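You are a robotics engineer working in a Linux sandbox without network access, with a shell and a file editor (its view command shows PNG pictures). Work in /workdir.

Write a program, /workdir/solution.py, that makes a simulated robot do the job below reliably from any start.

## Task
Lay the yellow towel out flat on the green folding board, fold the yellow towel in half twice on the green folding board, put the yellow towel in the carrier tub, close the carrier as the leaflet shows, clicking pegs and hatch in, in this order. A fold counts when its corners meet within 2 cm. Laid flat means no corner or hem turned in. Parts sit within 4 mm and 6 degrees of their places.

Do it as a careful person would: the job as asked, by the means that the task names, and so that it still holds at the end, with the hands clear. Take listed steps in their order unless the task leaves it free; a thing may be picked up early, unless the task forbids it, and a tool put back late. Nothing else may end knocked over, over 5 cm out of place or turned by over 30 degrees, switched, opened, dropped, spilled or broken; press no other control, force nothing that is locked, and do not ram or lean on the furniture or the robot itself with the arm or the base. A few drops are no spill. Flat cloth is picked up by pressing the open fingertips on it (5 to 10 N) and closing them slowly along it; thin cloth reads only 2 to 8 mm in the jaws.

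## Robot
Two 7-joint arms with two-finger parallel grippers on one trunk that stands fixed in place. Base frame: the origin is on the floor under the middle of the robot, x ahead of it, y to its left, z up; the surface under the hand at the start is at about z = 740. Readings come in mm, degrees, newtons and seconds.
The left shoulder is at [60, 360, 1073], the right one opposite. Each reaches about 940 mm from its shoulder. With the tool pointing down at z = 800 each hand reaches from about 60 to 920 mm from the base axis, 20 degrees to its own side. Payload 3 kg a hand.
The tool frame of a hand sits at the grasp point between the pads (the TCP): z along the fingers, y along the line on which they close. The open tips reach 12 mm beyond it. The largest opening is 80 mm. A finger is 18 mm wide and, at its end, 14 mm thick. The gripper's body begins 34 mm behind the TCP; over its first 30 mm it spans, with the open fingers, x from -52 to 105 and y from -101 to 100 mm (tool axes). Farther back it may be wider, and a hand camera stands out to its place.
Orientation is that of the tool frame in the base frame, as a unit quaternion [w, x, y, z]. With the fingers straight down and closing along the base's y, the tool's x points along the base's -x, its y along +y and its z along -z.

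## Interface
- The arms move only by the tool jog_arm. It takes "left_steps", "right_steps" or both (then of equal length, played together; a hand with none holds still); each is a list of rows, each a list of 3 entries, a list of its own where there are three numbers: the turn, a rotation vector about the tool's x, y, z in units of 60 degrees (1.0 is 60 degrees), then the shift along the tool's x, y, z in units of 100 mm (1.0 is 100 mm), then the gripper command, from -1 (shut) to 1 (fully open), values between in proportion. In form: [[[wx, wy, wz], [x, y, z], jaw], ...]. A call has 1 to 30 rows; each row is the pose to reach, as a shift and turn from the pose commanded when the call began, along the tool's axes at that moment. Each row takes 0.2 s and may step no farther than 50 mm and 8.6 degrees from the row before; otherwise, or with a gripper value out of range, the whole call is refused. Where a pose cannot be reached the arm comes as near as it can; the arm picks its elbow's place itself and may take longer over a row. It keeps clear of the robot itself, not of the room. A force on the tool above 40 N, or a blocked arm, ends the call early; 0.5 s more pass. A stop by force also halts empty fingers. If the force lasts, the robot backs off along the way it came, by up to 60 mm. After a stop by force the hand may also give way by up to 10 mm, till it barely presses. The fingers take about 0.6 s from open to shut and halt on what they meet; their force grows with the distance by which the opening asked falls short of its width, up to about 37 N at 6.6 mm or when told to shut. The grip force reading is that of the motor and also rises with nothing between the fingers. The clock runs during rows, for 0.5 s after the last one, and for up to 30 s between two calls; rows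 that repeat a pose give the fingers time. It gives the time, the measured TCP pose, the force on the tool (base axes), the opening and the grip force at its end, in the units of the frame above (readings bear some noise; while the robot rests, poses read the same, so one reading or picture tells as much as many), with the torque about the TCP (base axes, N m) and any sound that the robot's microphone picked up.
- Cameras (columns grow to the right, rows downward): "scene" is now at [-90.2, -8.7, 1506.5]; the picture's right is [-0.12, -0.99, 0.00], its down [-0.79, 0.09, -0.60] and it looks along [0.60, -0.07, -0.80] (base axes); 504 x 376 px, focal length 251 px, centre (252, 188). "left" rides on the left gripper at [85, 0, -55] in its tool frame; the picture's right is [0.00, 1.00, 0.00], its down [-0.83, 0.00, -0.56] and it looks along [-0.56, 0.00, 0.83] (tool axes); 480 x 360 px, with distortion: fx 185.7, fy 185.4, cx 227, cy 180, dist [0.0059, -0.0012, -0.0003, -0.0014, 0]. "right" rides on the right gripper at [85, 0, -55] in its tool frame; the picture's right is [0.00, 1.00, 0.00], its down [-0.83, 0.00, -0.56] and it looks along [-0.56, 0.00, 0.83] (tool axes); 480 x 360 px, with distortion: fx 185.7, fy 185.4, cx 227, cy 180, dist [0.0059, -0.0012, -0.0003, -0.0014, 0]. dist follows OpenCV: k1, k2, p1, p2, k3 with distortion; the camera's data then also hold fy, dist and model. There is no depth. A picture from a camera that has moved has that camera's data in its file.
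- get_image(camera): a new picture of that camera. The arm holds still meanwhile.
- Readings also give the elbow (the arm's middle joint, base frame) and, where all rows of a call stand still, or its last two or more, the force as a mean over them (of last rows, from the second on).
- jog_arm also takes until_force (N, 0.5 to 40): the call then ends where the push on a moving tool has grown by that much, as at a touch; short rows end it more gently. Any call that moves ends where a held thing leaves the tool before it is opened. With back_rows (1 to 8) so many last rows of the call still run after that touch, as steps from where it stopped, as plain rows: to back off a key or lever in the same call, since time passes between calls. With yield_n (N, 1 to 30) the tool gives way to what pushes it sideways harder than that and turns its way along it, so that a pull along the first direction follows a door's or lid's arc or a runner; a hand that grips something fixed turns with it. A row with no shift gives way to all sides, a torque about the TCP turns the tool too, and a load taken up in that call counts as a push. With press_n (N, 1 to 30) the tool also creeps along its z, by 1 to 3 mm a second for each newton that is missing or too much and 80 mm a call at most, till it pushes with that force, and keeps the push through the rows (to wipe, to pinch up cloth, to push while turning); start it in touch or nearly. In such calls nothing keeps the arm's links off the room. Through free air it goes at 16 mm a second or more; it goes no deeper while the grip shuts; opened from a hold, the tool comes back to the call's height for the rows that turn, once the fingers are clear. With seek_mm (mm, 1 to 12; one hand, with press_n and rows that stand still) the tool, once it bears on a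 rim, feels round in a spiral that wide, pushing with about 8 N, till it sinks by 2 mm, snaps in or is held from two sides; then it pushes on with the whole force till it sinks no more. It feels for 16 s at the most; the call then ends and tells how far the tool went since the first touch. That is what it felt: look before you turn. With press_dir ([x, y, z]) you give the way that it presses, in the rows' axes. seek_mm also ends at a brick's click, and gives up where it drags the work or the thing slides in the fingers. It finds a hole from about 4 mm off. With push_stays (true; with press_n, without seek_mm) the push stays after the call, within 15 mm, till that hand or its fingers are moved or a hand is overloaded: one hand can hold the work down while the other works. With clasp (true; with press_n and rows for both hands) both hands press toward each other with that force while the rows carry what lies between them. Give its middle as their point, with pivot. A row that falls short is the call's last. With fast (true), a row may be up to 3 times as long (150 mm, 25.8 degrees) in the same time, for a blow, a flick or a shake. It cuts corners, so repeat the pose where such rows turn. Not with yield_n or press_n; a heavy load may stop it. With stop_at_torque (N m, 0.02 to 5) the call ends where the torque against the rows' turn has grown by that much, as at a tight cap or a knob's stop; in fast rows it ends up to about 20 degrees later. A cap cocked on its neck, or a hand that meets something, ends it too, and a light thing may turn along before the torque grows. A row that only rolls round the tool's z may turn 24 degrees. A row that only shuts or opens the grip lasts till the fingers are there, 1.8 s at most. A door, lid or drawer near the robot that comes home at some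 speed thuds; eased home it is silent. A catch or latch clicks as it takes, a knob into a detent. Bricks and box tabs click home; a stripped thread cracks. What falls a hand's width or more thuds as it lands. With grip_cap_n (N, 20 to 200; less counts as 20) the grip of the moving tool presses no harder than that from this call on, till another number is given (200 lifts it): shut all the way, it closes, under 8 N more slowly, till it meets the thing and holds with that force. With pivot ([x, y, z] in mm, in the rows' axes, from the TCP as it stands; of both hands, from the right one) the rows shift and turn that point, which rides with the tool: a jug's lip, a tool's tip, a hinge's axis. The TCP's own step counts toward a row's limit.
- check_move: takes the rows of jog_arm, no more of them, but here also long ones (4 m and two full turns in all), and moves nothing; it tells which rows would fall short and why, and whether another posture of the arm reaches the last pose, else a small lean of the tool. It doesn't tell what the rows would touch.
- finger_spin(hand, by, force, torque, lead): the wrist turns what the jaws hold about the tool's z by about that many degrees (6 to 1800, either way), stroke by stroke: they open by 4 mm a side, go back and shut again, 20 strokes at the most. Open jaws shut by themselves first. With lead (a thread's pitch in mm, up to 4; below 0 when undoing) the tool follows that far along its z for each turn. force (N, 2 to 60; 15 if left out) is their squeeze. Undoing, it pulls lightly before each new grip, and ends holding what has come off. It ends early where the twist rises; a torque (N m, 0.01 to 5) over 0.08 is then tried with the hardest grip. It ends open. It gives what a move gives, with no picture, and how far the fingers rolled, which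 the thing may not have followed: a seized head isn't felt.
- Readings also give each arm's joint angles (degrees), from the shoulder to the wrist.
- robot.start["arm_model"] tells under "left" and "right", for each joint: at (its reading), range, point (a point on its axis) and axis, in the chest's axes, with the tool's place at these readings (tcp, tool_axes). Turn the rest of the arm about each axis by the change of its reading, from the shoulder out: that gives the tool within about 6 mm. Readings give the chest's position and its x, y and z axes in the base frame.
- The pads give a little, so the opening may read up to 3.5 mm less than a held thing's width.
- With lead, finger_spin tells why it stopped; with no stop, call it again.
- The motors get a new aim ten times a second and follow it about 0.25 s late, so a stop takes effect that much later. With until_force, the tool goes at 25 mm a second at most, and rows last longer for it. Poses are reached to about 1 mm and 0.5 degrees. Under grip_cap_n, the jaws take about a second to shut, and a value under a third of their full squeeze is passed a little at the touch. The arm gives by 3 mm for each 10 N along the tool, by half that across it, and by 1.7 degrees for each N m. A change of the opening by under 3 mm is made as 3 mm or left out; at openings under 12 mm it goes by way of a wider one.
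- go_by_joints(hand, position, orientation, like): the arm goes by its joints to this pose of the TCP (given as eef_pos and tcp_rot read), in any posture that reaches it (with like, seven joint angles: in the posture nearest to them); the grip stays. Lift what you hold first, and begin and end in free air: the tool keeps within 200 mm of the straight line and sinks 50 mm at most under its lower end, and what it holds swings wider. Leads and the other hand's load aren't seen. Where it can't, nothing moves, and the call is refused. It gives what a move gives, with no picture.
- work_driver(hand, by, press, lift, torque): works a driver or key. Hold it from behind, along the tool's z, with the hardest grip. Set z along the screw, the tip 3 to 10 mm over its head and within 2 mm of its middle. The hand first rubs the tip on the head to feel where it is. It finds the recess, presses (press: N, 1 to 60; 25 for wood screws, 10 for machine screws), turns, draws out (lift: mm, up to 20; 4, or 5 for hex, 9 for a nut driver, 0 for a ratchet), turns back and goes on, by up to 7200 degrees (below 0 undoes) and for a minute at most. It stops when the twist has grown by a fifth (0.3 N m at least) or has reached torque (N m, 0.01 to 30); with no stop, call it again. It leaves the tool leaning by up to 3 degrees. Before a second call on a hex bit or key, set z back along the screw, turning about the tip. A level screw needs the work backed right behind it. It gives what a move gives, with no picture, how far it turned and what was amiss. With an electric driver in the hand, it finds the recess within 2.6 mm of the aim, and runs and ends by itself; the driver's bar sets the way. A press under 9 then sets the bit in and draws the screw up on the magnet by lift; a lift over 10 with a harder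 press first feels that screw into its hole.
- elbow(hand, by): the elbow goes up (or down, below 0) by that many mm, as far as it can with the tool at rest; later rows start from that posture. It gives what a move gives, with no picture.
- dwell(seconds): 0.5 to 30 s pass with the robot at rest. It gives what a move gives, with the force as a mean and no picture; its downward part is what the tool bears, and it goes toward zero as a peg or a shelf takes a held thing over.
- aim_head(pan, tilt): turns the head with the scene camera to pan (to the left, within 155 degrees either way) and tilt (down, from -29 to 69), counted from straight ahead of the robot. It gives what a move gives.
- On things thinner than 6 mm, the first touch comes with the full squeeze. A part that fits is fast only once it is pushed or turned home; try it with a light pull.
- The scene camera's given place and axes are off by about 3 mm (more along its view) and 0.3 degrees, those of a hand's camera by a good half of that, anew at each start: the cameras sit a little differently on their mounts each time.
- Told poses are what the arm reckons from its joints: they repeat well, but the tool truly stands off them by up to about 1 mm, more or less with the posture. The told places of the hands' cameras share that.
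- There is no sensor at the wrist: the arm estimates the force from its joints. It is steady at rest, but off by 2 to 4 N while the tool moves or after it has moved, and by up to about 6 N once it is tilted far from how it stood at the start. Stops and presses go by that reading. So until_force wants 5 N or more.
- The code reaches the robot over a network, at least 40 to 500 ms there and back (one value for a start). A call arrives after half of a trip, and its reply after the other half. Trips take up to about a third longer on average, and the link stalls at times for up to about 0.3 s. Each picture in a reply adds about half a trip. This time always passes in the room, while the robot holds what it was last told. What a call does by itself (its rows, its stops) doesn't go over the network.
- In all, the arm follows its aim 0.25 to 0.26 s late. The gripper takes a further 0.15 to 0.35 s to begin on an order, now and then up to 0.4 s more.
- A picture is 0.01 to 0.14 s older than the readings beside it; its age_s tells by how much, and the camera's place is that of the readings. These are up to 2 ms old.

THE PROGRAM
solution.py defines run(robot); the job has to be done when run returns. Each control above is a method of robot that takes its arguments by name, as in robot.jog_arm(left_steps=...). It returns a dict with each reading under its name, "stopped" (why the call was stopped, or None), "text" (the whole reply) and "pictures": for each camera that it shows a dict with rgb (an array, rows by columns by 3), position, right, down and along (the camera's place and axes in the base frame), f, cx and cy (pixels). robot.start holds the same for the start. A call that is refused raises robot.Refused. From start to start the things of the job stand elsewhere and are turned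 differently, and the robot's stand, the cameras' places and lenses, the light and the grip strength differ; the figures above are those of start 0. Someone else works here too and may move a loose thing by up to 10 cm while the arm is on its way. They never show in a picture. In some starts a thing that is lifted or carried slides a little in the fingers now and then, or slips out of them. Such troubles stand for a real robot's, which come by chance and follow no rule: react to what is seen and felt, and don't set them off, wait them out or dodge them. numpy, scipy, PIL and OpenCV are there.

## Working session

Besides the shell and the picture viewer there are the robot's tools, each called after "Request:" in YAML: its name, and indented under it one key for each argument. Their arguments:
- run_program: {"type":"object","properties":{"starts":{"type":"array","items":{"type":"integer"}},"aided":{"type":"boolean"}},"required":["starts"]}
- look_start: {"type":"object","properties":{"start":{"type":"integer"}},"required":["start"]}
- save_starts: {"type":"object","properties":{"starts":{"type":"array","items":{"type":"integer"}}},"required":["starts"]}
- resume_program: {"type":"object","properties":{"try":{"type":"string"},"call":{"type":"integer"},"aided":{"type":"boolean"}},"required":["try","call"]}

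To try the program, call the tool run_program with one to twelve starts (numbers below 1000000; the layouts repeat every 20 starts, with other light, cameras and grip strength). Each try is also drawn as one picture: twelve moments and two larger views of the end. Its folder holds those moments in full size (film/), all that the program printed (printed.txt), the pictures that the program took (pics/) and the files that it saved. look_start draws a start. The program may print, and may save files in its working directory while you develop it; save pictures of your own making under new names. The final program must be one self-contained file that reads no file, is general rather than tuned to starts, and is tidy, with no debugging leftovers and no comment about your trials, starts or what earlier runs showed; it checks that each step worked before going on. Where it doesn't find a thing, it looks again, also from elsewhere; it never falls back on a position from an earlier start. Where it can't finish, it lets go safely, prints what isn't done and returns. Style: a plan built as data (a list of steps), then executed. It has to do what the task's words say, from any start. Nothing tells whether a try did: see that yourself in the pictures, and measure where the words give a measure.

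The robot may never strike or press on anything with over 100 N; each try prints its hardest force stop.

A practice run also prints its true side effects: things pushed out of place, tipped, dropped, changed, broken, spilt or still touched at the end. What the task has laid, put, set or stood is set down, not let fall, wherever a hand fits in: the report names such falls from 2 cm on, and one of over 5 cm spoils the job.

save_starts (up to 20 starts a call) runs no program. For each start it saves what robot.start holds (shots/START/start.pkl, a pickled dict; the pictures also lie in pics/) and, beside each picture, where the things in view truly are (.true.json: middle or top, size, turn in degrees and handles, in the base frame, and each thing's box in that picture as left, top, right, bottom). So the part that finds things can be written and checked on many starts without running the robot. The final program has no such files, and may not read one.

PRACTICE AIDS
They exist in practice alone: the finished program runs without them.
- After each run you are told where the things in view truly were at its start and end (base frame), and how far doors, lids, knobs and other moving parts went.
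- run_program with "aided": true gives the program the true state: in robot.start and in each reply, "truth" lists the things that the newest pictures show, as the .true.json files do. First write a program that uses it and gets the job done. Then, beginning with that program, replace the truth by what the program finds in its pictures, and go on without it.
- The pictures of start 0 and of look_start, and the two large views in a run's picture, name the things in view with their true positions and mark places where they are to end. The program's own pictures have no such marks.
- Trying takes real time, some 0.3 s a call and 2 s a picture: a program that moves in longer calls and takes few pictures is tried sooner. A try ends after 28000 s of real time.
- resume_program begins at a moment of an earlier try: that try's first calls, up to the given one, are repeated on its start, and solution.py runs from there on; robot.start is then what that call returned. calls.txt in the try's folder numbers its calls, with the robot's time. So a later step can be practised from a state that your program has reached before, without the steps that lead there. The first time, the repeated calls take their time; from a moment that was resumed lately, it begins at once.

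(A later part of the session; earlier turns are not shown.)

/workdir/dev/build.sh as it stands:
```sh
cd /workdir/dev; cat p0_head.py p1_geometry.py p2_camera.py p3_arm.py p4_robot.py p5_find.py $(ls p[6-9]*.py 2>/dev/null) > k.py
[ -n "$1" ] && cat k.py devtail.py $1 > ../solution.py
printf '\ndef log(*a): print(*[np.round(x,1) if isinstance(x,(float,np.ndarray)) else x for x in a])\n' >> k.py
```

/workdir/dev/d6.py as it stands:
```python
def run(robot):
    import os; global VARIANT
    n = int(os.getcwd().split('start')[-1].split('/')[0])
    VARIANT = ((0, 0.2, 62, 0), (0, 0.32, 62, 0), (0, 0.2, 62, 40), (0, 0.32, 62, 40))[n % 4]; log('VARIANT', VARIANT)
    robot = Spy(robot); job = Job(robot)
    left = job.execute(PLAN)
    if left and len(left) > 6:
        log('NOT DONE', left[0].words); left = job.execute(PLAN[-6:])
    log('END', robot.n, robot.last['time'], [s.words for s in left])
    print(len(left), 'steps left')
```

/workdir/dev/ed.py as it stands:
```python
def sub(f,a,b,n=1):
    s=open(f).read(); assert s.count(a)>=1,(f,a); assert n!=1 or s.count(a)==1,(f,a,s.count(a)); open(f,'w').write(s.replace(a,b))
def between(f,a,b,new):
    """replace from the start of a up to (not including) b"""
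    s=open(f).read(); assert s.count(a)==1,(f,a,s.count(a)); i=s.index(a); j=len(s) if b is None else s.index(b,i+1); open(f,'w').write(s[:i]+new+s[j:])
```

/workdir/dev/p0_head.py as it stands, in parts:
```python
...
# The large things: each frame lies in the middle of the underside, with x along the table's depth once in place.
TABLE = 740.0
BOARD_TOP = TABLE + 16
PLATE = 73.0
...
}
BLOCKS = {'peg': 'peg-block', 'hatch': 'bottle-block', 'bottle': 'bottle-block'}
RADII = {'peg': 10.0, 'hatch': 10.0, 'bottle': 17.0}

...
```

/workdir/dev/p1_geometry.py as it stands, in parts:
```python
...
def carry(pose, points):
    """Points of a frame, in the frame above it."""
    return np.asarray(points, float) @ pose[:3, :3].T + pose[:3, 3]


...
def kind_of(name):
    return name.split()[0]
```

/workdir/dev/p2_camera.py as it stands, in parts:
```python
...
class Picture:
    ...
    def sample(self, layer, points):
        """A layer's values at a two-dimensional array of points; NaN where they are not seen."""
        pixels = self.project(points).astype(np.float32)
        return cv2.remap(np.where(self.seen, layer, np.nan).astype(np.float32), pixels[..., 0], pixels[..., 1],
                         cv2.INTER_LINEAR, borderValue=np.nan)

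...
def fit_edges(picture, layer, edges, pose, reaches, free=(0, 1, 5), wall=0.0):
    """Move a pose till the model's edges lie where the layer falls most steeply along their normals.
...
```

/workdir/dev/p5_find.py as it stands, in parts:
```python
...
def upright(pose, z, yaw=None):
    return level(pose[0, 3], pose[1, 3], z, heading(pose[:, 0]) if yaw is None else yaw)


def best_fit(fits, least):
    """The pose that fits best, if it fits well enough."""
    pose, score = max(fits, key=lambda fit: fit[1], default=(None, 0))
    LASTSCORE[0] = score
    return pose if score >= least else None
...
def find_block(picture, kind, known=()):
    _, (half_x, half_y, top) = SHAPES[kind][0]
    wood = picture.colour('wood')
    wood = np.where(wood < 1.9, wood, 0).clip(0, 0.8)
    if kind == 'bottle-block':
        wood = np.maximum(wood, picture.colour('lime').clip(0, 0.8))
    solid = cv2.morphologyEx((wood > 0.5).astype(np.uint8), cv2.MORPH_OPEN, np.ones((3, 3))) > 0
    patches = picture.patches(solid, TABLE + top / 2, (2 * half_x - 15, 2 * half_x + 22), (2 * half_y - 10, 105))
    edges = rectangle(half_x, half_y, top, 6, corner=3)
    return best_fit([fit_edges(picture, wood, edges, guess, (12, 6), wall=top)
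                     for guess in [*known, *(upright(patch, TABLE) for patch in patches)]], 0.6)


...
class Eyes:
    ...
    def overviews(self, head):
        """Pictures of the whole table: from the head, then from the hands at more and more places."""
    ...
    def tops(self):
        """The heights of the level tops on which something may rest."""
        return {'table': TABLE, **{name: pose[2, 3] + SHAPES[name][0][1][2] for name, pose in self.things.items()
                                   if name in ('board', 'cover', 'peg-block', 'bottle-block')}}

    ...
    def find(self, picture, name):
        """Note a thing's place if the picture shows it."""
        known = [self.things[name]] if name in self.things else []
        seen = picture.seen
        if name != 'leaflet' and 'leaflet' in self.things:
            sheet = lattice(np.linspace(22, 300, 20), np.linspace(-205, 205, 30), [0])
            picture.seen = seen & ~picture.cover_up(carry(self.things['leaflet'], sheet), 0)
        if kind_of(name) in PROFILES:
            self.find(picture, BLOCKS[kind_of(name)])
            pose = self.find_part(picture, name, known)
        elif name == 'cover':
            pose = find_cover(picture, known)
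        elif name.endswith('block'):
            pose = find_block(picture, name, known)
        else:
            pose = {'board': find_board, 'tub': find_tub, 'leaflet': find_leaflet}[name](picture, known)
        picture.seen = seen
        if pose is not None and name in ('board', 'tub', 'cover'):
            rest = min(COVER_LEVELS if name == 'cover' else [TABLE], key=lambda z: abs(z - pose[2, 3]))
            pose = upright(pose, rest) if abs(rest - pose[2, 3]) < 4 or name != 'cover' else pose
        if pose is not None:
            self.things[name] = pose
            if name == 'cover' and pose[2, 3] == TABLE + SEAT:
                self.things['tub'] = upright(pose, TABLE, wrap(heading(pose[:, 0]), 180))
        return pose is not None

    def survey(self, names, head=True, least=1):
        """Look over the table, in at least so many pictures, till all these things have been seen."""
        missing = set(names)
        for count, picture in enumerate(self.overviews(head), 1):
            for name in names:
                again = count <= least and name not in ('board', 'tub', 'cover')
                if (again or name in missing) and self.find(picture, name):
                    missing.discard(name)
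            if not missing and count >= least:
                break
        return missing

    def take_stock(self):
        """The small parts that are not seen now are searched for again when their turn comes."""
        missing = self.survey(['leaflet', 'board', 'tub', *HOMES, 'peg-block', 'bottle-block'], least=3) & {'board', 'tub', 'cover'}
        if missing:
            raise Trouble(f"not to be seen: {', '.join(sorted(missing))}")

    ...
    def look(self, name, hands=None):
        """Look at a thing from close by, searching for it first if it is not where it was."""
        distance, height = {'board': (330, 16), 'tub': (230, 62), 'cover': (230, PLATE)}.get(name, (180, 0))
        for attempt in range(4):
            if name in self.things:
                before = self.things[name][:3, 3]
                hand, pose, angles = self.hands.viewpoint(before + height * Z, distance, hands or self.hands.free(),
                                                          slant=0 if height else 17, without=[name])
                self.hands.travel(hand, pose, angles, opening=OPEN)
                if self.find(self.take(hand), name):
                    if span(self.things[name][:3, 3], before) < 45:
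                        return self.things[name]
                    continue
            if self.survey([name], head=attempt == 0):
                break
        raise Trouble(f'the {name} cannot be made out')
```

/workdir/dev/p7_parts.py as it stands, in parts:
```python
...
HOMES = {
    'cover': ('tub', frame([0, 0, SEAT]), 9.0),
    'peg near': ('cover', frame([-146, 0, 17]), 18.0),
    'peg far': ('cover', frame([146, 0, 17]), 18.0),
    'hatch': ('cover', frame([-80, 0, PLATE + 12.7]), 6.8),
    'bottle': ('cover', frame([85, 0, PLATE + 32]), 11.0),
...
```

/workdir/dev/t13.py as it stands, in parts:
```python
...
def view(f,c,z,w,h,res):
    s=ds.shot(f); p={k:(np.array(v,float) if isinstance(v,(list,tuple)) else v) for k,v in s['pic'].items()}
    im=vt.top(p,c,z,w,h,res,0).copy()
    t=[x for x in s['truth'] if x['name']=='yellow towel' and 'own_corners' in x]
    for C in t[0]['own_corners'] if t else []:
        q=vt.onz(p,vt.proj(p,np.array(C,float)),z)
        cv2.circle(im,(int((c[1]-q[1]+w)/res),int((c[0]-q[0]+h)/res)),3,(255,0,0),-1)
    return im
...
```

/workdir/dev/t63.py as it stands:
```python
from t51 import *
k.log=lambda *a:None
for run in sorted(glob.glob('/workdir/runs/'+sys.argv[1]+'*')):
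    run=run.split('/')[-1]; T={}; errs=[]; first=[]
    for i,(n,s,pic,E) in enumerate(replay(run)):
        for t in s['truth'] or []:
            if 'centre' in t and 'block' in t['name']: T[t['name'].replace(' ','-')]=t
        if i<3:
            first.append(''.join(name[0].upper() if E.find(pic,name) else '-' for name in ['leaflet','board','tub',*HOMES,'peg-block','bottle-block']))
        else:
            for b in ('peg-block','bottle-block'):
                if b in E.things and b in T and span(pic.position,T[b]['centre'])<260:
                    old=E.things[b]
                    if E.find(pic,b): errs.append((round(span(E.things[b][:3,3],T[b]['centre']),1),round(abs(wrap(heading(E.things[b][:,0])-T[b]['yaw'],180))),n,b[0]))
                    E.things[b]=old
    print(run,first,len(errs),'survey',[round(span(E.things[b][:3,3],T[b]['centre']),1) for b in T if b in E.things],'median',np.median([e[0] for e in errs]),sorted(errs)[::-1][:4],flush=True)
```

View /workdir/v/a.png

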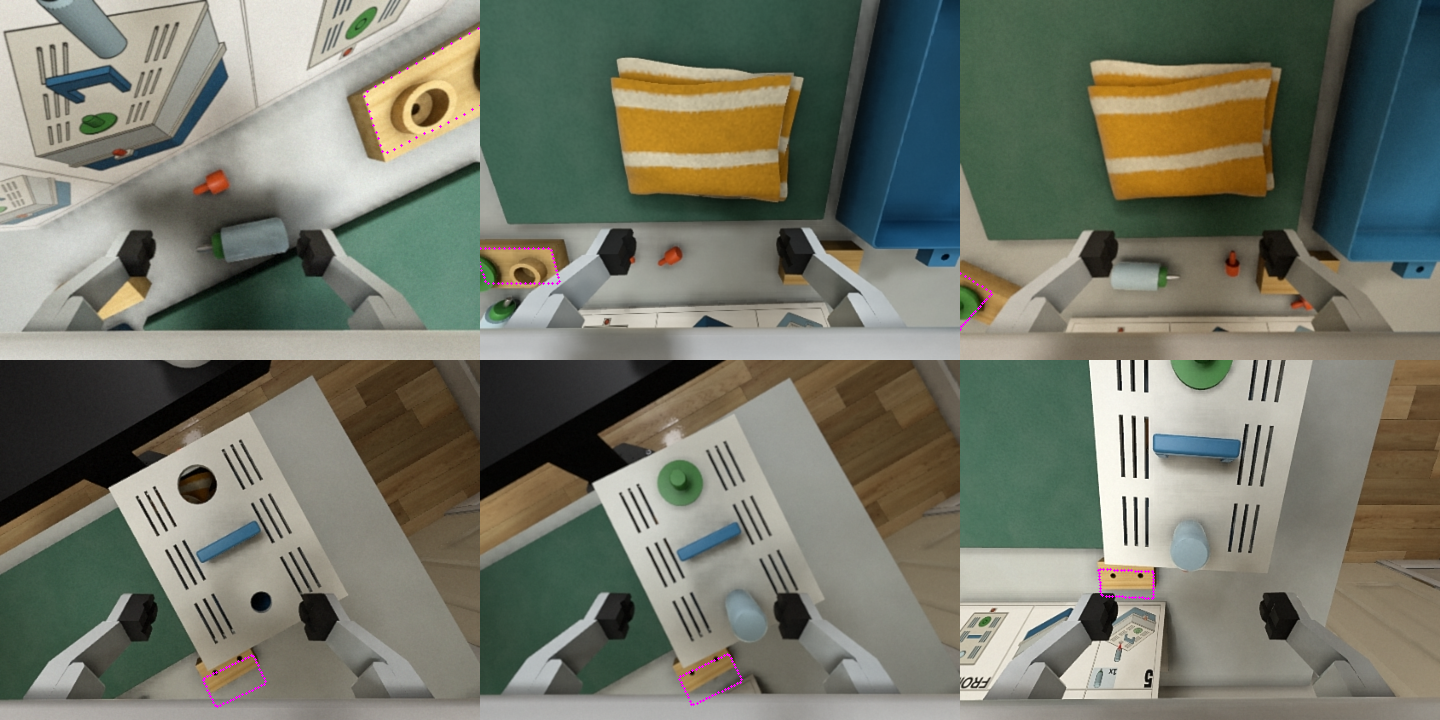

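```bash
cd /workdir/dev && python3 - <<'E'
from ed import *
sub('p5_find.py','''            self.find(picture, BLOCKS[kind_of(name)])
''','')
sub('p5_find.py','''    return best_fit([fit_edges(picture, wood, edges, guess, (12, 6), wall=top)
                     for guess in [*known, *(upright(patch, TABLE) for patch in patches)]], 0.6)
''','''    fits = [fit_edges(picture, wood, edges, guess, (12, 6), wall=top)
            for guess in [*known, *(upright(patch, TABLE) for patch in patches)]]
    return best_fit([(pose, agree * np.isfinite(picture.sample(wood, carry(pose, edges[None, :, :3]))).mean())
                     for pose, agree in fits], 0.6)
''')
sub('p5_find.py',"*HOMES, 'peg-block', 'bottle-block']","'cover', 'peg-block', 'bottle-block', *list(HOMES)[1:]]")
sub('p5_find.py',"        missing = self.survey(['leaflet', 'board', 'tub', 'cover', 'peg-block', 'bottle-block', *list(HOMES)[1:]], least=3) & {'board', 'tub', 'cover'}\n",
"        missing = self.survey(['leaflet', *LARGE, 'peg-block', 'bottle-block', *list(HOMES)[1:]], least=3) & set(LARGE)\n")
sub('p5_find.py',"name not in ('board', 'tub', 'cover')","name not in LARGE")
sub('p5_find.py',"name in ('board', 'tub', 'cover'):","name in LARGE:")
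sub('p0_head.py',"TABLE = 740.0\n","LARGE = ('board', 'tub', 'cover')\nTABLE = 740.0\n")
between('p5_find.py','    def survey(','    def take_stock(','''    def survey(self, names, head=True, least=1, beside=()):
        """Look over the table, in at least so many pictures, till these things have been seen; gives those missing.

        The things beside them are noted where they happen to be in view.
        """
        missing = set(names)
        for count, picture in enumerate(self.overviews(head), 1):
            for name in (*beside, *names):
                again = name in beside or count <= least and name not in LARGE
                if (again or name in missing) and self.find(picture, name):
                    missing.discard(name)
            if not missing and count >= least:
                break
        return missing

''')
sub('p5_find.py',"if self.survey([name], head=attempt == 0):","if self.survey([name], head=attempt == 0, beside=BLOCKS * (name not in LARGE)):")
sub('p5_find.py',"*LARGE, 'peg-block', 'bottle-block', *list","*LARGE, *BLOCKS, *list")
sub('p5_find.py',"if name in ('board', 'cover', 'peg-block', 'bottle-block')}}","if name in ('board', 'cover', *BLOCKS)}}")
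sub('p5_find.py',"elif name.endswith('block'):","elif name in BLOCKS:")
sub('p0_head.py',"BLOCKS = {'peg': 'peg-block', 'hatch': 'bottle-block', 'bottle': 'bottle-block'}\n","")
sub('p0_head.py',"TABLE = 740.0\n","BLOCKS = ('peg-block', 'bottle-block')\nTABLE = 740.0\n")
sub('t63.py',"['leaflet','board','tub',*HOMES,'peg-block','bottle-block']","['leaflet',*LARGE,*BLOCKS,*list(HOMES)[1:]]")
E
sh build.sh d6.py; python3 t63.py 037 | cut -c1-200
```

```text
037_start40 ['LBTCPB--HB', 'L-T-P-PP-B', 'L-TCPBPPHB'] 7 survey [2.4, 1.5] median 1.0 [(1.5, 1, 124, 'p'), (1.2, 1, 208, 'p'), (1.1, 0, 203, 'p'), (1.0, 0, 201, 'p')]
037_start42 ['LBTCPB--HB', 'LBT-P-PPHB', 'LB-CP-PPHB'] 10 survey [3.0, 5.5] median 1.5 [(1.9, 1, 207, 'p'), (1.8, 1, 198, 'p'), (1.7, 0, 214, 'p'), (1.6, 1, 228, 'p')]
037_start45 ['LBTCP---HB', 'LBT-P---HB', 'LB-CPB--HB'] 6 survey [0.7, 3.2] median 1.05 [(2.0, 0, 312, 'b'), (1.1, 1, 177, 'p'), (1.1, 0, 183, 'p'), (1.0, 1, 171, 'p')]
037_start47 ['L-TCP-PPHB', 'LBT-P-P-H-', 'LB-CP-P-HB'] 3 survey [2.2] median 2.1 [(2.1, 0, 247, 'p'), (2.1, 0, 199, 'p'), (1.5, 0, 251, 'p')]
037_start48 ['LBTCPB--HB', 'LBT-PBPPHB', 'LB-C-BP-HB'] 6 survey [16.7, 2.7] median 2.45 [(3.6, 1, 134, 'p'), (3.0, 1, 214, 'p'), (2.5, 2, 292, 'p'), (2.4, 2, 280, 'p')]
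037_start49 ['LBTCPBPPHB', 'LBT-P-PP-B', 'LBTCPBPPHB'] 7 survey [2.8, 3.2] median 1.8 [(3.0, 1, 133, 'p'), (2.3, 0, 366, 'b'), (2.2, 0, 392, 'b'), (1.8, 0, 360, 'b')]
037_start52 ['LBTCPB--H-', 'LBT-PBPPH-', 'LBTCPBP-HB'] 10 survey [0.9, 2.6] median 0.6 [(1.0, 0, 293, 'b'), (0.8, 0, 317, 'b'), (0.7, 0, 287, 'b'), (0.7, 0, 247, 'p')]
037_start53 ['LBTCPBPPHB', 'LBT-PBPP--', 'LBTCPBPPHB'] 10 survey [0.8, 2.0] median 1.65 [(2.1, 0, 295, 'b'), (1.9, 0, 190, 'p'), (1.9, 0, 183, 'p'), (1.8, 0, 123, 'p')]
037_start55 ['LBTCPB--HB', 'LBT-P-PP-B', 'LBTCPBPPHB'] 10 survey [1.1, 0.9] median 0.8500000000000001 [(1.6, 0, 309, 'b'), (1.5, 0, 346, 'p'), (1.1, 0, 320, 'b'), (1.1, 0, 303, 'b')]
037_start56 ['LBTCPBPPHB', 'LBT-P-PP-B', 'LBTCPBPPHB'] 25 survey [1.6, 1.1] median 1.5 [(16.9, 3, 407, 'p'), (16.6, 3, 493, 'p'), (15.0, 4, 403, 'p'), (2.6, 0, 416, 'p')]
037_start57 ['LBTCPBP-HB', 'LBT-P-PP-B', 'LBTCPBPPHB'] 8 survey [2.4, 2.5] median 1.4500000000000002 [(3.6, 0, 336, 'b'), (3.1, 0, 362, 'b'), (2.5, 0, 330, 'b'), (1.8, 0, 290, 'p')]
037_start58 ['LBTCP-P-HB', 'LBT-PBPPHB', 'LB-CPBPPHB'] 7 survey [2.8, 2.8] median 2.1 [(2.5, 0, 321, 'b'), (2.1, 0, 315, 'b'), (2.1, 0, 310, 'b'), (2.1, 0, 299, 'b')]
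```

Request:
run_program:
  starts: [60,73,77,68,78,69,85,67,72,62,71,74]
  aided: true

```text
start 60: the program ran to its end; ended at 778 s after 386 calls; force stops 0; side effects: none; picture: runs/040_start60/film.png
truly, at the start (base frame, mm): yellow towel middle [444.0, 5.0, 764.0], its own corners [[580.0, -128.0, 759.0], [565.0, 176.0, 759.0], [404.0, 37.0, 764.0], [322.0, -129.0, 759.0]], 77% lying open; green folding board top [422.0, -27.0, 756.0], turned 91.0 degrees; carrier tub top [448.0, 328.0, 744.0], turned -90.0 degrees; carrier cover middle [466.0, -421.0, 795.0], turned 179.0 degrees; drinking bottle middle [643.0, 29.0, 757.0], turned 43.0 degrees; cover peg middle [653.0, 325.0, 750.0], turned 34.0 degrees; cover peg middle [649.0, 112.0, 750.0], turned 96.0 degrees; feeding hatch middle [657.0, -285.0, 776.0], turned 102.0 degrees; bottle block middle [650.0, -253.0, 757.0], turned -78.0 degrees; carrier tub middle [448.0, 328.0, 771.0], turned -90.0 degrees; peg block middle [635.0, 213.0, 751.0], turned -90.0 degrees; leaflet middle [813.0, 35.0, 873.0], turned -90.0 degrees; green folding board middle [422.0, -27.0, 748.0], turned -89.0 degrees
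truly, at the end (base frame, mm): yellow towel middle [477.0, 316.0, 765.0], its own corners [[535.0, 364.0, 781.0], [522.0, 378.0, 747.0], [527.0, 382.0, 752.0], [543.0, 368.0, 772.0]], 20% lying open; green folding board top [422.0, -27.0, 756.0], turned 91.0 degrees; carrier cover middle [448.0, 328.0, 848.0], turned -90.0 degrees; drinking bottle middle [533.0, 329.0, 882.0], turned -88.0 degrees; cover peg middle [302.0, 327.0, 802.0], turned -169.0 degrees; feeding hatch middle [368.0, 328.0, 873.0], turned -167.0 degrees
truly, parts that move: door lever turns from 0 (shut) to 40 (open) degrees: -0 at the start, -0 to -0 on the way, -0 at the end
0 steps left

start 73: the program ran to its end; ended at 695 s after 348 calls; force stops 0; side effects: none; picture: runs/040_start73/film.png
truly, at the start (base frame, mm): yellow towel middle [437.0, -14.0, 764.0], its own corners [[574.0, -147.0, 759.0], [557.0, 158.0, 759.0], [397.0, 18.0, 764.0], [316.0, -149.0, 759.0]], 78% lying open; green folding board top [433.0, 7.0, 756.0], turned 89.0 degrees; carrier tub top [448.0, 328.0, 744.0], turned -90.0 degrees; carrier cover middle [435.0, -386.0, 795.0], turned 175.0 degrees; drinking bottle middle [640.0, -365.0, 757.0], turned -96.0 degrees; cover peg middle [665.0, 61.0, 750.0], turned -74.0 degrees; cover peg middle [638.0, -62.0, 750.0], turned -62.0 degrees; feeding hatch middle [646.0, -242.0, 776.0], turned 94.0 degrees; peg block middle [635.0, 213.0, 751.0], turned -90.0 degrees; bottle block middle [644.0, -209.0, 757.0], turned -86.0 degrees; carrier tub middle [448.0, 328.0, 771.0], turned -90.0 degrees; leaflet middle [813.0, -38.0, 873.0], turned -86.0 degrees; green folding board middle [433.0, 7.0, 748.0], turned -91.0 degrees
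truly, at the end (base frame, mm): yellow towel middle [458.0, 316.0, 764.0], its own corners [[527.0, 364.0, 786.0], [531.0, 362.0, 765.0], [532.0, 375.0, 771.0], [538.0, 364.0, 779.0]], 21% lying open; green folding board top [433.0, 7.0, 756.0], turned 89.0 degrees; carrier cover middle [448.0, 327.0, 848.0], turned -90.0 degrees; drinking bottle middle [534.0, 327.0, 882.0], turned -162.0 degrees; cover peg middle [302.0, 328.0, 802.0], turned 169.0 degrees; feeding hatch middle [368.0, 327.0, 873.0], turned 149.0 degrees
truly, parts that move: door lever turns from 0 (shut) to 40 (open) degrees: -0 at the start, -0 to -0 on the way, -0 at the end
0 steps left

start 77: the program ran to its end; ended at 528 s after 233 calls; force stops 0; side effects: none; picture: runs/040_start77/film.png
truly, at the start (base frame, mm): yellow towel middle [432.0, -8.0, 764.0], its own corners [[563.0, -146.0, 759.0], [558.0, 159.0, 759.0], [392.0, 25.0, 764.0], [305.0, -138.0, 759.0]], 77% lying open; green folding board top [419.0, 1.0, 756.0], turned 91.0 degrees; carrier tub top [448.0, 328.0, 744.0], turned -90.0 degrees; carrier cover middle [430.0, -334.0, 795.0], turned -91.0 degrees; drinking bottle middle [728.0, -259.0, 757.0], turned 53.0 degrees; cover peg middle [619.0, -54.0, 750.0], turned 20.0 degrees; cover peg middle [628.0, 2.0, 750.0], turned -57.0 degrees; feeding hatch middle [635.0, -250.0, 776.0], turned 90.0 degrees; peg block middle [635.0, 213.0, 751.0], turned -90.0 degrees; bottle block middle [635.0, -217.0, 757.0], turned -90.0 degrees; carrier tub middle [448.0, 328.0, 771.0], turned -90.0 degrees; leaflet middle [818.0, 34.0, 873.0], turned -88.0 degrees; green folding board middle [419.0, 1.0, 748.0], turned -89.0 degrees
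truly, at the end (base frame, mm): yellow towel middle [455.0, 314.0, 765.0], its own corners [[533.0, 359.0, 776.0], [519.0, 350.0, 749.0], [526.0, 378.0, 747.0], [537.0, 365.0, 763.0]], 22% lying open; green folding board top [419.0, 1.0, 756.0], turned 91.0 degrees; carrier cover middle [447.0, 328.0, 848.0], turned -90.0 degrees; drinking bottle middle [728.0, -259.0, 757.0], turned 53.0 degrees; cover peg middle [548.0, 397.0, 876.0], turned 0.0 degrees; feeding hatch middle [635.0, -250.0, 776.0], turned 90.0 degrees
truly, parts that move: door lever turns from 0 (shut) to 40 (open) degrees: -0 at the start, -0 to -0 on the way, -0 at the end
Could not click the near peg in: the peg near is no longer where it was.
Could not click the near peg in: the peg near is no longer where it was.
Could not click the near peg in: the peg near is no longer where it was.
Could not click the near peg in: the peg near is no longer where it was.
5 steps left

start 68: the program ran to its end; ended at 760 s after 327 calls; force stops 0; side effects: none; picture: runs/040_start68/film.png
truly, at the start (base frame, mm): yellow towel middle [435.0, 110.0, 764.0], its own corners [[575.0, -19.0, 759.0], [550.0, 285.0, 759.0], [394.0, 141.0, 764.0], [317.0, -28.0, 759.0]], 77% lying open; green folding board top [438.0, 98.0, 756.0], turned 90.0 degrees; carrier tub top [448.0, 428.0, 744.0], turned -90.0 degrees; carrier cover middle [437.0, -243.0, 795.0], turned -91.0 degrees; drinking bottle middle [635.0, -87.0, 790.0], turned -90.0 degrees; cover peg middle [703.0, 370.0, 750.0], turned -170.0 degrees; cover peg middle [649.0, 187.0, 750.0], turned -170.0 degrees; feeding hatch middle [635.0, -158.0, 776.0], turned 90.0 degrees; peg block middle [635.0, 313.0, 751.0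], turned -90.0 degrees; carrier tub middle [448.0, 428.0, 771.0], turned -90.0 degrees; green folding board middle [438.0, 98.0, 748.0], turned -90.0 degrees; bottle block middle [635.0, -125.0, 757.0], turned -90.0 degrees; leaflet middle [802.0, 29.0, 873.0], turned -95.0 degrees
truly, at the end (base frame, mm): yellow towel middle [469.0, 411.0, 763.0], its own corners [[530.0, 470.0, 776.0], [519.0, 486.0, 747.0], [532.0, 485.0, 752.0], [530.0, 479.0, 763.0]], 22% lying open; green folding board top [438.0, 98.0, 756.0], turned 90.0 degrees; carrier cover middle [448.0, 428.0, 848.0], turned -90.0 degrees; drinking bottle middle [635.0, -87.0, 790.0], turned -90.0 degrees; cover peg middle [703.0, 370.0, 750.0], turned -170.0 degrees; cover peg middle [549.0, 496.0, 876.0], turned 180.0 degrees; feeding hatch middle [635.0, -158.0, 776.0], turned 90.0 degrees
Could not set the cover on the tub: the cover is not in the jaws as it should be.
Could not click the near peg in: the left hand finds no way to [297. 428. 857.].
Could not click the near peg in: the peg near is no longer where it was.
Could not click the near peg in: the left hand finds no way to [297. 428. 857.].
Could not click the near peg in: the left hand finds no way to [297. 428. 857.].
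5 steps left

start 78: the program ran to its end; ended at 655 s after 328 calls; force stops 0; side effects: none; picture: runs/040_start78/film.png
truly, at the start (base frame, mm): yellow towel middle [490.0, 47.0, 764.0], its own corners [[628.0, -83.0, 759.0], [608.0, 221.0, 759.0], [449.0, 79.0, 764.0], [371.0, -89.0, 759.0]], 77% lying open; green folding board top [478.0, 46.0, 756.0], turned 91.0 degrees; carrier tub top [498.0, 378.0, 744.0], turned -90.0 degrees; carrier cover middle [498.0, -287.0, 795.0], turned -90.0 degrees; drinking bottle middle [687.0, 54.0, 757.0], turned -3.0 degrees; cover peg middle [669.0, 173.0, 750.0], turned -178.0 degrees; cover peg middle [743.0, 284.0, 750.0], turned -67.0 degrees; feeding hatch middle [721.0, -207.0, 776.0], turned 56.0 degrees; carrier tub middle [498.0, 378.0, 771.0], turned -90.0 degrees; peg block middle [685.0, 263.0, 751.0], turned -90.0 degrees; green folding board middle [478.0, 46.0, 748.0], turned -89.0 degrees; bottle block middle [739.0, -180.0, 757.0], turned -124.0 degrees; leaflet middle [874.0, 134.0, 873.0], turned -89.0 degrees
truly, at the end (base frame, mm): yellow towel middle [526.0, 381.0, 767.0], its own corners [[560.0, 449.0, 794.0], [571.0, 461.0, 766.0], [580.0, 462.0, 778.0], [562.0, 460.0, 782.0]], 20% lying open; green folding board top [478.0, 46.0, 756.0], turned 91.0 degrees; carrier cover middle [497.0, 377.0, 848.0], turned -90.0 degrees; drinking bottle middle [687.0, 54.0, 757.0], turned -3.0 degrees; cover peg middle [534.0, 447.0, 876.0], turned -179.0 degrees; feeding hatch middle [721.0, -207.0, 776.0], turned 56.0 degrees
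Could not click the near peg in: the left hand finds no way to [346. 377. 857.].
Could not click the near peg in: the left hand finds no way to [346. 377. 857.].
Could not click the near peg in: the left hand finds no way to [346. 377. 857.].
Could not click the near peg in: the left hand finds no way to [346. 377. 857.].
5 steps left

start 69: the program ran to its end; ended at 750 s after 367 calls; force stops 0; side effects: none; picture: runs/040_start69/film.png
truly, at the start (base frame, mm): yellow towel middle [433.0, -56.0, 764.0], its own corners [[570.0, -188.0, 759.0], [553.0, 117.0, 759.0], [393.0, -24.0, 764.0], [312.0, -191.0, 759.0]], 77% lying open; green folding board top [434.0, -47.0, 756.0], turned 89.0 degrees; carrier tub top [448.0, 278.0, 744.0], turned -90.0 degrees; carrier cover middle [445.0, -463.0, 795.0], turned -88.0 degrees; drinking bottle middle [634.0, -127.0, 757.0], turned 137.0 degrees; cover peg middle [639.0, -17.0, 750.0], turned 143.0 degrees; cover peg middle [668.0, 57.0, 750.0], turned -6.0 degrees; feeding hatch middle [638.0, -294.0, 776.0], turned 92.0 degrees; peg block middle [635.0, 163.0, 751.0], turned -90.0 degrees; carrier tub middle [448.0, 278.0, 771.0], turned -90.0 degrees; bottle block middle [637.0, -261.0, 757.0], turned -88.0 degrees; green folding board middle [434.0, -47.0, 748.0], turned -91.0 degrees; leaflet middle [819.0, -79.0, 873.0], turned -90.0 degrees
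truly, at the end (base frame, mm): yellow towel middle [455.0, 272.0, 762.0], its own corners [[530.0, 315.0, 781.0], [536.0, 309.0, 763.0], [543.0, 317.0, 769.0], [538.0, 316.0, 775.0]], 23% lying open; green folding board top [434.0, -47.0, 756.0], turned 89.0 degrees; carrier cover middle [446.0, 279.0, 848.0], turned -90.0 degrees; drinking bottle middle [531.0, 280.0, 882.0], turned -61.0 degrees; cover peg middle [301.0, 278.0, 802.0], turned -169.0 degrees; feeding hatch middle [366.0, 279.0, 873.0], turned 153.0 degrees
Could not stand the bottle in the cover: the bottle has moved.
0 steps left

start 85: the program ran to its end; ended at 1194 s after 571 calls; force stops 0; side effects: none; picture: runs/040_start85/film.png
truly, at the start (base frame, mm): yellow towel middle [594.0, 105.0, 764.0], its own corners [[730.0, -28.0, 759.0], [715.0, 276.0, 759.0], [554.0, 137.0, 764.0], [472.0, -29.0, 759.0]], 77% lying open; green folding board top [588.0, 98.0, 756.0], turned 90.0 degrees; carrier tub top [598.0, 428.0, 744.0], turned -90.0 degrees; carrier cover middle [614.0, -295.0, 795.0], turned 4.0 degrees; drinking bottle middle [777.0, 82.0, 757.0], turned -166.0 degrees; cover peg middle [819.0, 424.0, 750.0], turned -57.0 degrees; cover peg middle [803.0, -2.0, 750.0], turned -20.0 degrees; feeding hatch middle [790.0, -156.0, 776.0], turned 92.0 degrees; bottle block middle [789.0, -123.0, 757.0], turned -88.0 degrees; carrier tub middle [598.0, 428.0, 771.0], turned -90.0 degrees; green folding board middle [588.0, 98.0, 748.0], turned -90.0 degrees; leaflet middle [965.0, 27.0, 873.0], turned -92.0 degrees; peg block middle [785.0, 313.0, 751.0], turned -90.0 degrees
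truly, at the end (base frame, mm): yellow towel middle [606.0, 427.0, 763.0], its own corners [[661.0, 493.0, 773.0], [675.0, 487.0, 752.0], [676.0, 496.0, 754.0], [668.0, 498.0, 759.0]], 23% lying open; green folding board top [588.0, 98.0, 756.0], turned 90.0 degrees; carrier cover middle [597.0, 421.0, 848.0], turned -90.0 degrees; drinking bottle middle [578.0, 104.0, 773.0], turned 115.0 degrees; cover peg middle [742.0, 422.0, 802.0], turned -30.0 degrees; cover peg middle [450.0, 421.0, 802.0], turned 169.0 degrees; feeding hatch middle [517.0, 420.0, 873.0], turned 151.0 degrees
Could not click the far peg in: the left hand finds no way to [ 637.  423. 1003.].
Could not stand the bottle in the cover: the hole for the bottle cannot be made out.
Could not stand the bottle in the cover: the hole for the bottle cannot be made out.
Could not stand the bottle in the cover: the hole for the bottle cannot be made out.
Could not stand the bottle in the cover: the hole for the bottle cannot be made out.
2 steps left

start 67: the program ran to its end; ended at 867 s after 403 calls; force stops 0; side effects: none; picture: runs/040_start67/film.png
truly, at the start (base frame, mm): yellow towel middle [544.0, 105.0, 764.0], its own corners [[680.0, -28.0, 759.0], [665.0, 276.0, 759.0], [504.0, 137.0, 764.0], [422.0, -29.0, 759.0]], 77% lying open; green folding board top [526.0, 98.0, 756.0], turned 89.0 degrees; carrier tub top [548.0, 428.0, 744.0], turned -90.0 degrees; carrier cover middle [616.0, -346.0, 795.0], turned -83.0 degrees; drinking bottle middle [783.0, 76.0, 757.0], turned -34.0 degrees; cover peg middle [781.0, 198.0, 750.0], turned -135.0 degrees; cover peg middle [772.0, 418.0, 750.0], turned 138.0 degrees; feeding hatch middle [764.0, -99.0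, 776.0], turned 103.0 degrees; carrier tub middle [548.0, 428.0, 771.0], turned -90.0 degrees; bottle block middle [757.0, -67.0, 757.0], turned -77.0 degrees; green folding board middle [526.0, 98.0, 748.0], turned -91.0 degrees; peg block middle [735.0, 313.0, 751.0], turned -90.0 degrees; leaflet middle [920.0, 111.0, 873.0], turned -91.0 degrees
truly, at the end (base frame, mm): yellow towel middle [553.0, 429.0, 769.0], its own corners [[620.0, 462.0, 793.0], [601.0, 506.0, 757.0], [601.0, 519.0, 790.0], [625.0, 472.0, 775.0]], 19% lying open; green folding board top [526.0, 98.0, 756.0], turned 89.0 degrees; carrier cover middle [547.0, 428.0, 848.0], turned -90.0 degrees; drinking bottle middle [632.0, 427.0, 882.0], turned 117.0 degrees; cover peg middle [401.0, 428.0, 802.0], turned -144.0 degrees; feeding hatch middle [467.0, 428.0, 873.0], turned 72.0 degrees
0 steps left

start 72: the program ran to its end; ended at 837 s after 391 calls; force stops 0; side effects: none; picture: runs/040_start72/film.png
truly, at the start (base frame, mm): yellow towel middle [594.0, 55.0, 764.0], its own corners [[730.0, -78.0, 759.0], [715.0, 227.0, 759.0], [554.0, 87.0, 764.0], [472.0, -79.0, 759.0]], 77% lying open; green folding board top [569.0, 47.0, 756.0], turned 90.0 degrees; carrier tub top [598.0, 378.0, 744.0], turned -90.0 degrees; carrier cover middle [594.0, -311.0, 795.0], turned -88.0 degrees; drinking bottle middle [766.0, 85.0, 757.0], turned -18.0 degrees; cover peg middle [833.0, 81.0, 750.0], turned 85.0 degrees; cover peg middle [849.0, 354.0, 750.0], turned 71.0 degrees; feeding hatch middle [807.0, -169.0, 776.0], turned 90.0 degrees; carrier tub middle [598.0, 378.0, 771.0], turned -90.0 degrees; green folding board middle [569.0, 47.0, 748.0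], turned -90.0 degrees; bottle block middle [807.0, -136.0, 757.0], turned -90.0 degrees; peg block middle [785.0, 263.0, 751.0], turned -90.0 degrees
truly, at the end (base frame, mm): yellow towel middle [617.0, 377.0, 764.0], its own corners [[664.0, 452.0, 771.0], [669.0, 444.0, 753.0], [672.0, 452.0, 757.0], [674.0, 453.0, 764.0]], 21% lying open; green folding board top [569.0, 47.0, 756.0], turned 90.0 degrees; carrier cover middle [598.0, 378.0, 848.0], turned -90.0 degrees; drinking bottle middle [549.0, 75.0, 773.0], turned 61.0 degrees; feeding hatch middle [518.0, 378.0, 873.0], turned 127.0 degrees
Could not stand the bottle in the cover: the bottle has moved.
Could not stand the bottle in the cover: the bottle has moved.
Could not stand the bottle in the cover: the bottle has moved.
Could not stand the bottle in the cover: the bottle has moved.
2 steps left

start 62: the program ran to its end; ended at 600 s after 289 calls; force stops 0; side effects: none; picture: runs/040_start62/film.png
truly, at the start (base frame, mm): yellow towel middle [579.0, 70.0, 764.0], its own corners [[714.0, -65.0, 759.0], [702.0, 240.0, 759.0], [539.0, 103.0, 764.0], [456.0, -63.0, 759.0]], 78% lying open; green folding board top [588.0, 98.0, 756.0], turned 90.0 degrees; carrier tub top [598.0, 428.0, 744.0], turned -90.0 degrees; carrier cover middle [598.0, -237.0, 795.0], turned -90.0 degrees; drinking bottle middle [780.0, 149.0, 757.0], turned 172.0 degrees; cover peg middle [837.0, 356.0, 750.0], turned -93.0 degrees; cover peg middle [814.0, 235.0, 750.0], turned -111.0 degrees; feeding hatch middle [791.0, -150.0, 776.0], turned 93.0 degrees; carrier tub middle [598.0, 428.0, 771.0], turned -90.0 degrees; bottle block middle [790.0, -117.0, 757.0], turned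 -87.0 degrees; green folding board middle [588.0, 98.0, 748.0], turned -90.0 degrees; peg block middle [785.0, 313.0, 751.0], turned -90.0 degrees; leaflet middle [962.0, 81.0, 873.0], turned -87.0 degrees
truly, at the end (base frame, mm): yellow towel middle [577.0, 75.0, 763.0], its own corners [[714.0, -65.0, 759.0], [702.0, 240.0, 759.0], [449.0, 244.0, 760.0], [456.0, -64.0, 759.0]], 87% lying open; green folding board top [588.0, 98.0, 756.0], turned 90.0 degrees; carrier cover middle [596.0, 431.0, 848.0], turned -89.0 degrees; drinking bottle middle [579.0, 108.0, 777.0], turned 125.0 degrees; feeding hatch middle [516.0, 430.0, 873.0], turned 151.0 degrees
Could not lay the towel out flat on the board: there is no room to work at [590. -51. 817.].
Could not lay the towel out flat on the board: there is no room to work at [591. -51. 817.].
Could not lay the towel out flat on the board: there is no room to work at [590. -51. 817.].
Could not lay the towel out flat on the board: there is no room to work at [590. -51. 817.].
Could not stand the bottle in the cover: the bottle is no longer where it was.
Could not stand the bottle in the cover: the bottle is no longer where it was.
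Could not stand the bottle in the cover: the bottle is no longer where it was.
Could not stand the bottle in the cover: the bottle is no longer where it was.
2 steps left

start 71: the program ran to its end; ended at 790 s after 375 calls; force stops 0; side effects: none; picture: runs/040_start71/film.png
truly, at the start (base frame, mm): yellow towel middle [488.0, -14.0, 764.0], its own corners [[620.0, -151.0, 759.0], [613.0, 154.0, 759.0], [448.0, 19.0, 764.0], [362.0, -145.0, 759.0]], 78% lying open; green folding board top [488.0, -2.0, 756.0], turned 90.0 degrees; carrier tub top [498.0, 328.0, 744.0], turned -90.0 degrees; carrier cover middle [498.0, -337.0, 795.0], turned -90.0 degrees; drinking bottle middle [781.0, -301.0, 757.0], turned 166.0 degrees; cover peg middle [702.0, 113.0, 750.0], turned 134.0 degrees; cover peg middle [690.0, 29.0, 750.0], turned -80.0 degrees; feeding hatch middle [685.0, -250.0, 776.0], turned 90.0 degrees; bottle block middle [685.0, -217.0, 757.0], turned -90.0 degrees; peg block middle [685.0, 213.0, 751.0], turned -90.0 degrees; carrier tub middle [498.0, 328.0, 771.0], turned -90.0 degrees; green folding board middle [488.0, -2.0, 748.0], turned -90.0 degrees; leaflet middle [847.0, 24.0, 873.0], turned -90.0 degrees
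truly, at the end (base frame, mm): yellow towel middle [507.0, 323.0, 768.0], its own corners [[580.0, 355.0, 779.0], [574.0, 364.0, 747.0], [585.0, 366.0, 763.0], [590.0, 354.0, 772.0]], 17% lying open; green folding board top [488.0, -2.0, 756.0], turned 90.0 degrees; carrier cover middle [499.0, 330.0, 848.0], turned -90.0 degrees; drinking bottle middle [585.0, 330.0, 882.0], turned -32.0 degrees; cover peg middle [353.0, 329.0, 802.0], turned 131.0 degrees; feeding hatch middle [419.0, 330.0, 873.0], turned 151.0 degrees
0 steps left

start 74: the program ran to its end; ended at 1058 s after 492 calls; force stops 0; side effects: none; picture: runs/040_start74/film.png
truly, at the start (base frame, mm): yellow towel middle [542.0, 79.0, 764.0], its own corners [[674.0, -58.0, 759.0], [667.0, 247.0, 759.0], [502.0, 112.0, 764.0], [416.0, -52.0, 759.0]], 77% lying open; green folding board top [538.0, 98.0, 756.0], turned 90.0 degrees; carrier tub top [548.0, 428.0, 744.0], turned -90.0 degrees; carrier cover middle [537.0, -267.0, 795.0], turned -94.0 degrees; drinking bottle middle [741.0, 155.0, 757.0], turned -9.0 degrees; cover peg middle [783.0, 56.0, 750.0], turned 1.0 degrees; cover peg middle [735.0, -28.0, 750.0], turned -106.0 degrees; feeding hatch middle [757.0, -187.0, 776.0], turned 86.0 degrees; carrier tub middle [548.0, 428.0, 771.0], turned -90.0 degrees; bottle block middle [759.0, -154.0, 757.0], turned -94.0 degrees; green folding board middle [538.0, 98.0, 748.0], turned -90.0 degrees; peg block middle [735.0, 313.0, 751.0], turned -90.0 degrees
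truly, at the end (base frame, mm): yellow towel middle [567.0, 435.0, 764.0], its own corners [[620.0, 487.0, 802.0], [624.0, 494.0, 781.0], [628.0, 499.0, 790.0], [631.0, 493.0, 797.0]], 20% lying open; green folding board top [538.0, 98.0, 756.0], turned 90.0 degrees; carrier cover middle [549.0, 429.0, 848.0], turned -90.0 degrees; drinking bottle middle [650.0, 432.0, 883.0], turned -126.0 degrees; cover peg middle [696.0, 430.0, 802.0], turned 14.0 degrees; feeding hatch middle [469.0, 429.0, 873.0], turned 131.0 degrees
Could not stand the bottle in the cover: the bottle is not in its place.
Could not stand the bottle in the cover: the bottle does not go in.
Could not stand the bottle in the cover: the left hand finds no way to [465. 429. 963.].
Could not stand the bottle in the cover: the left hand finds no way to [464. 429. 963.].
2 steps left
```

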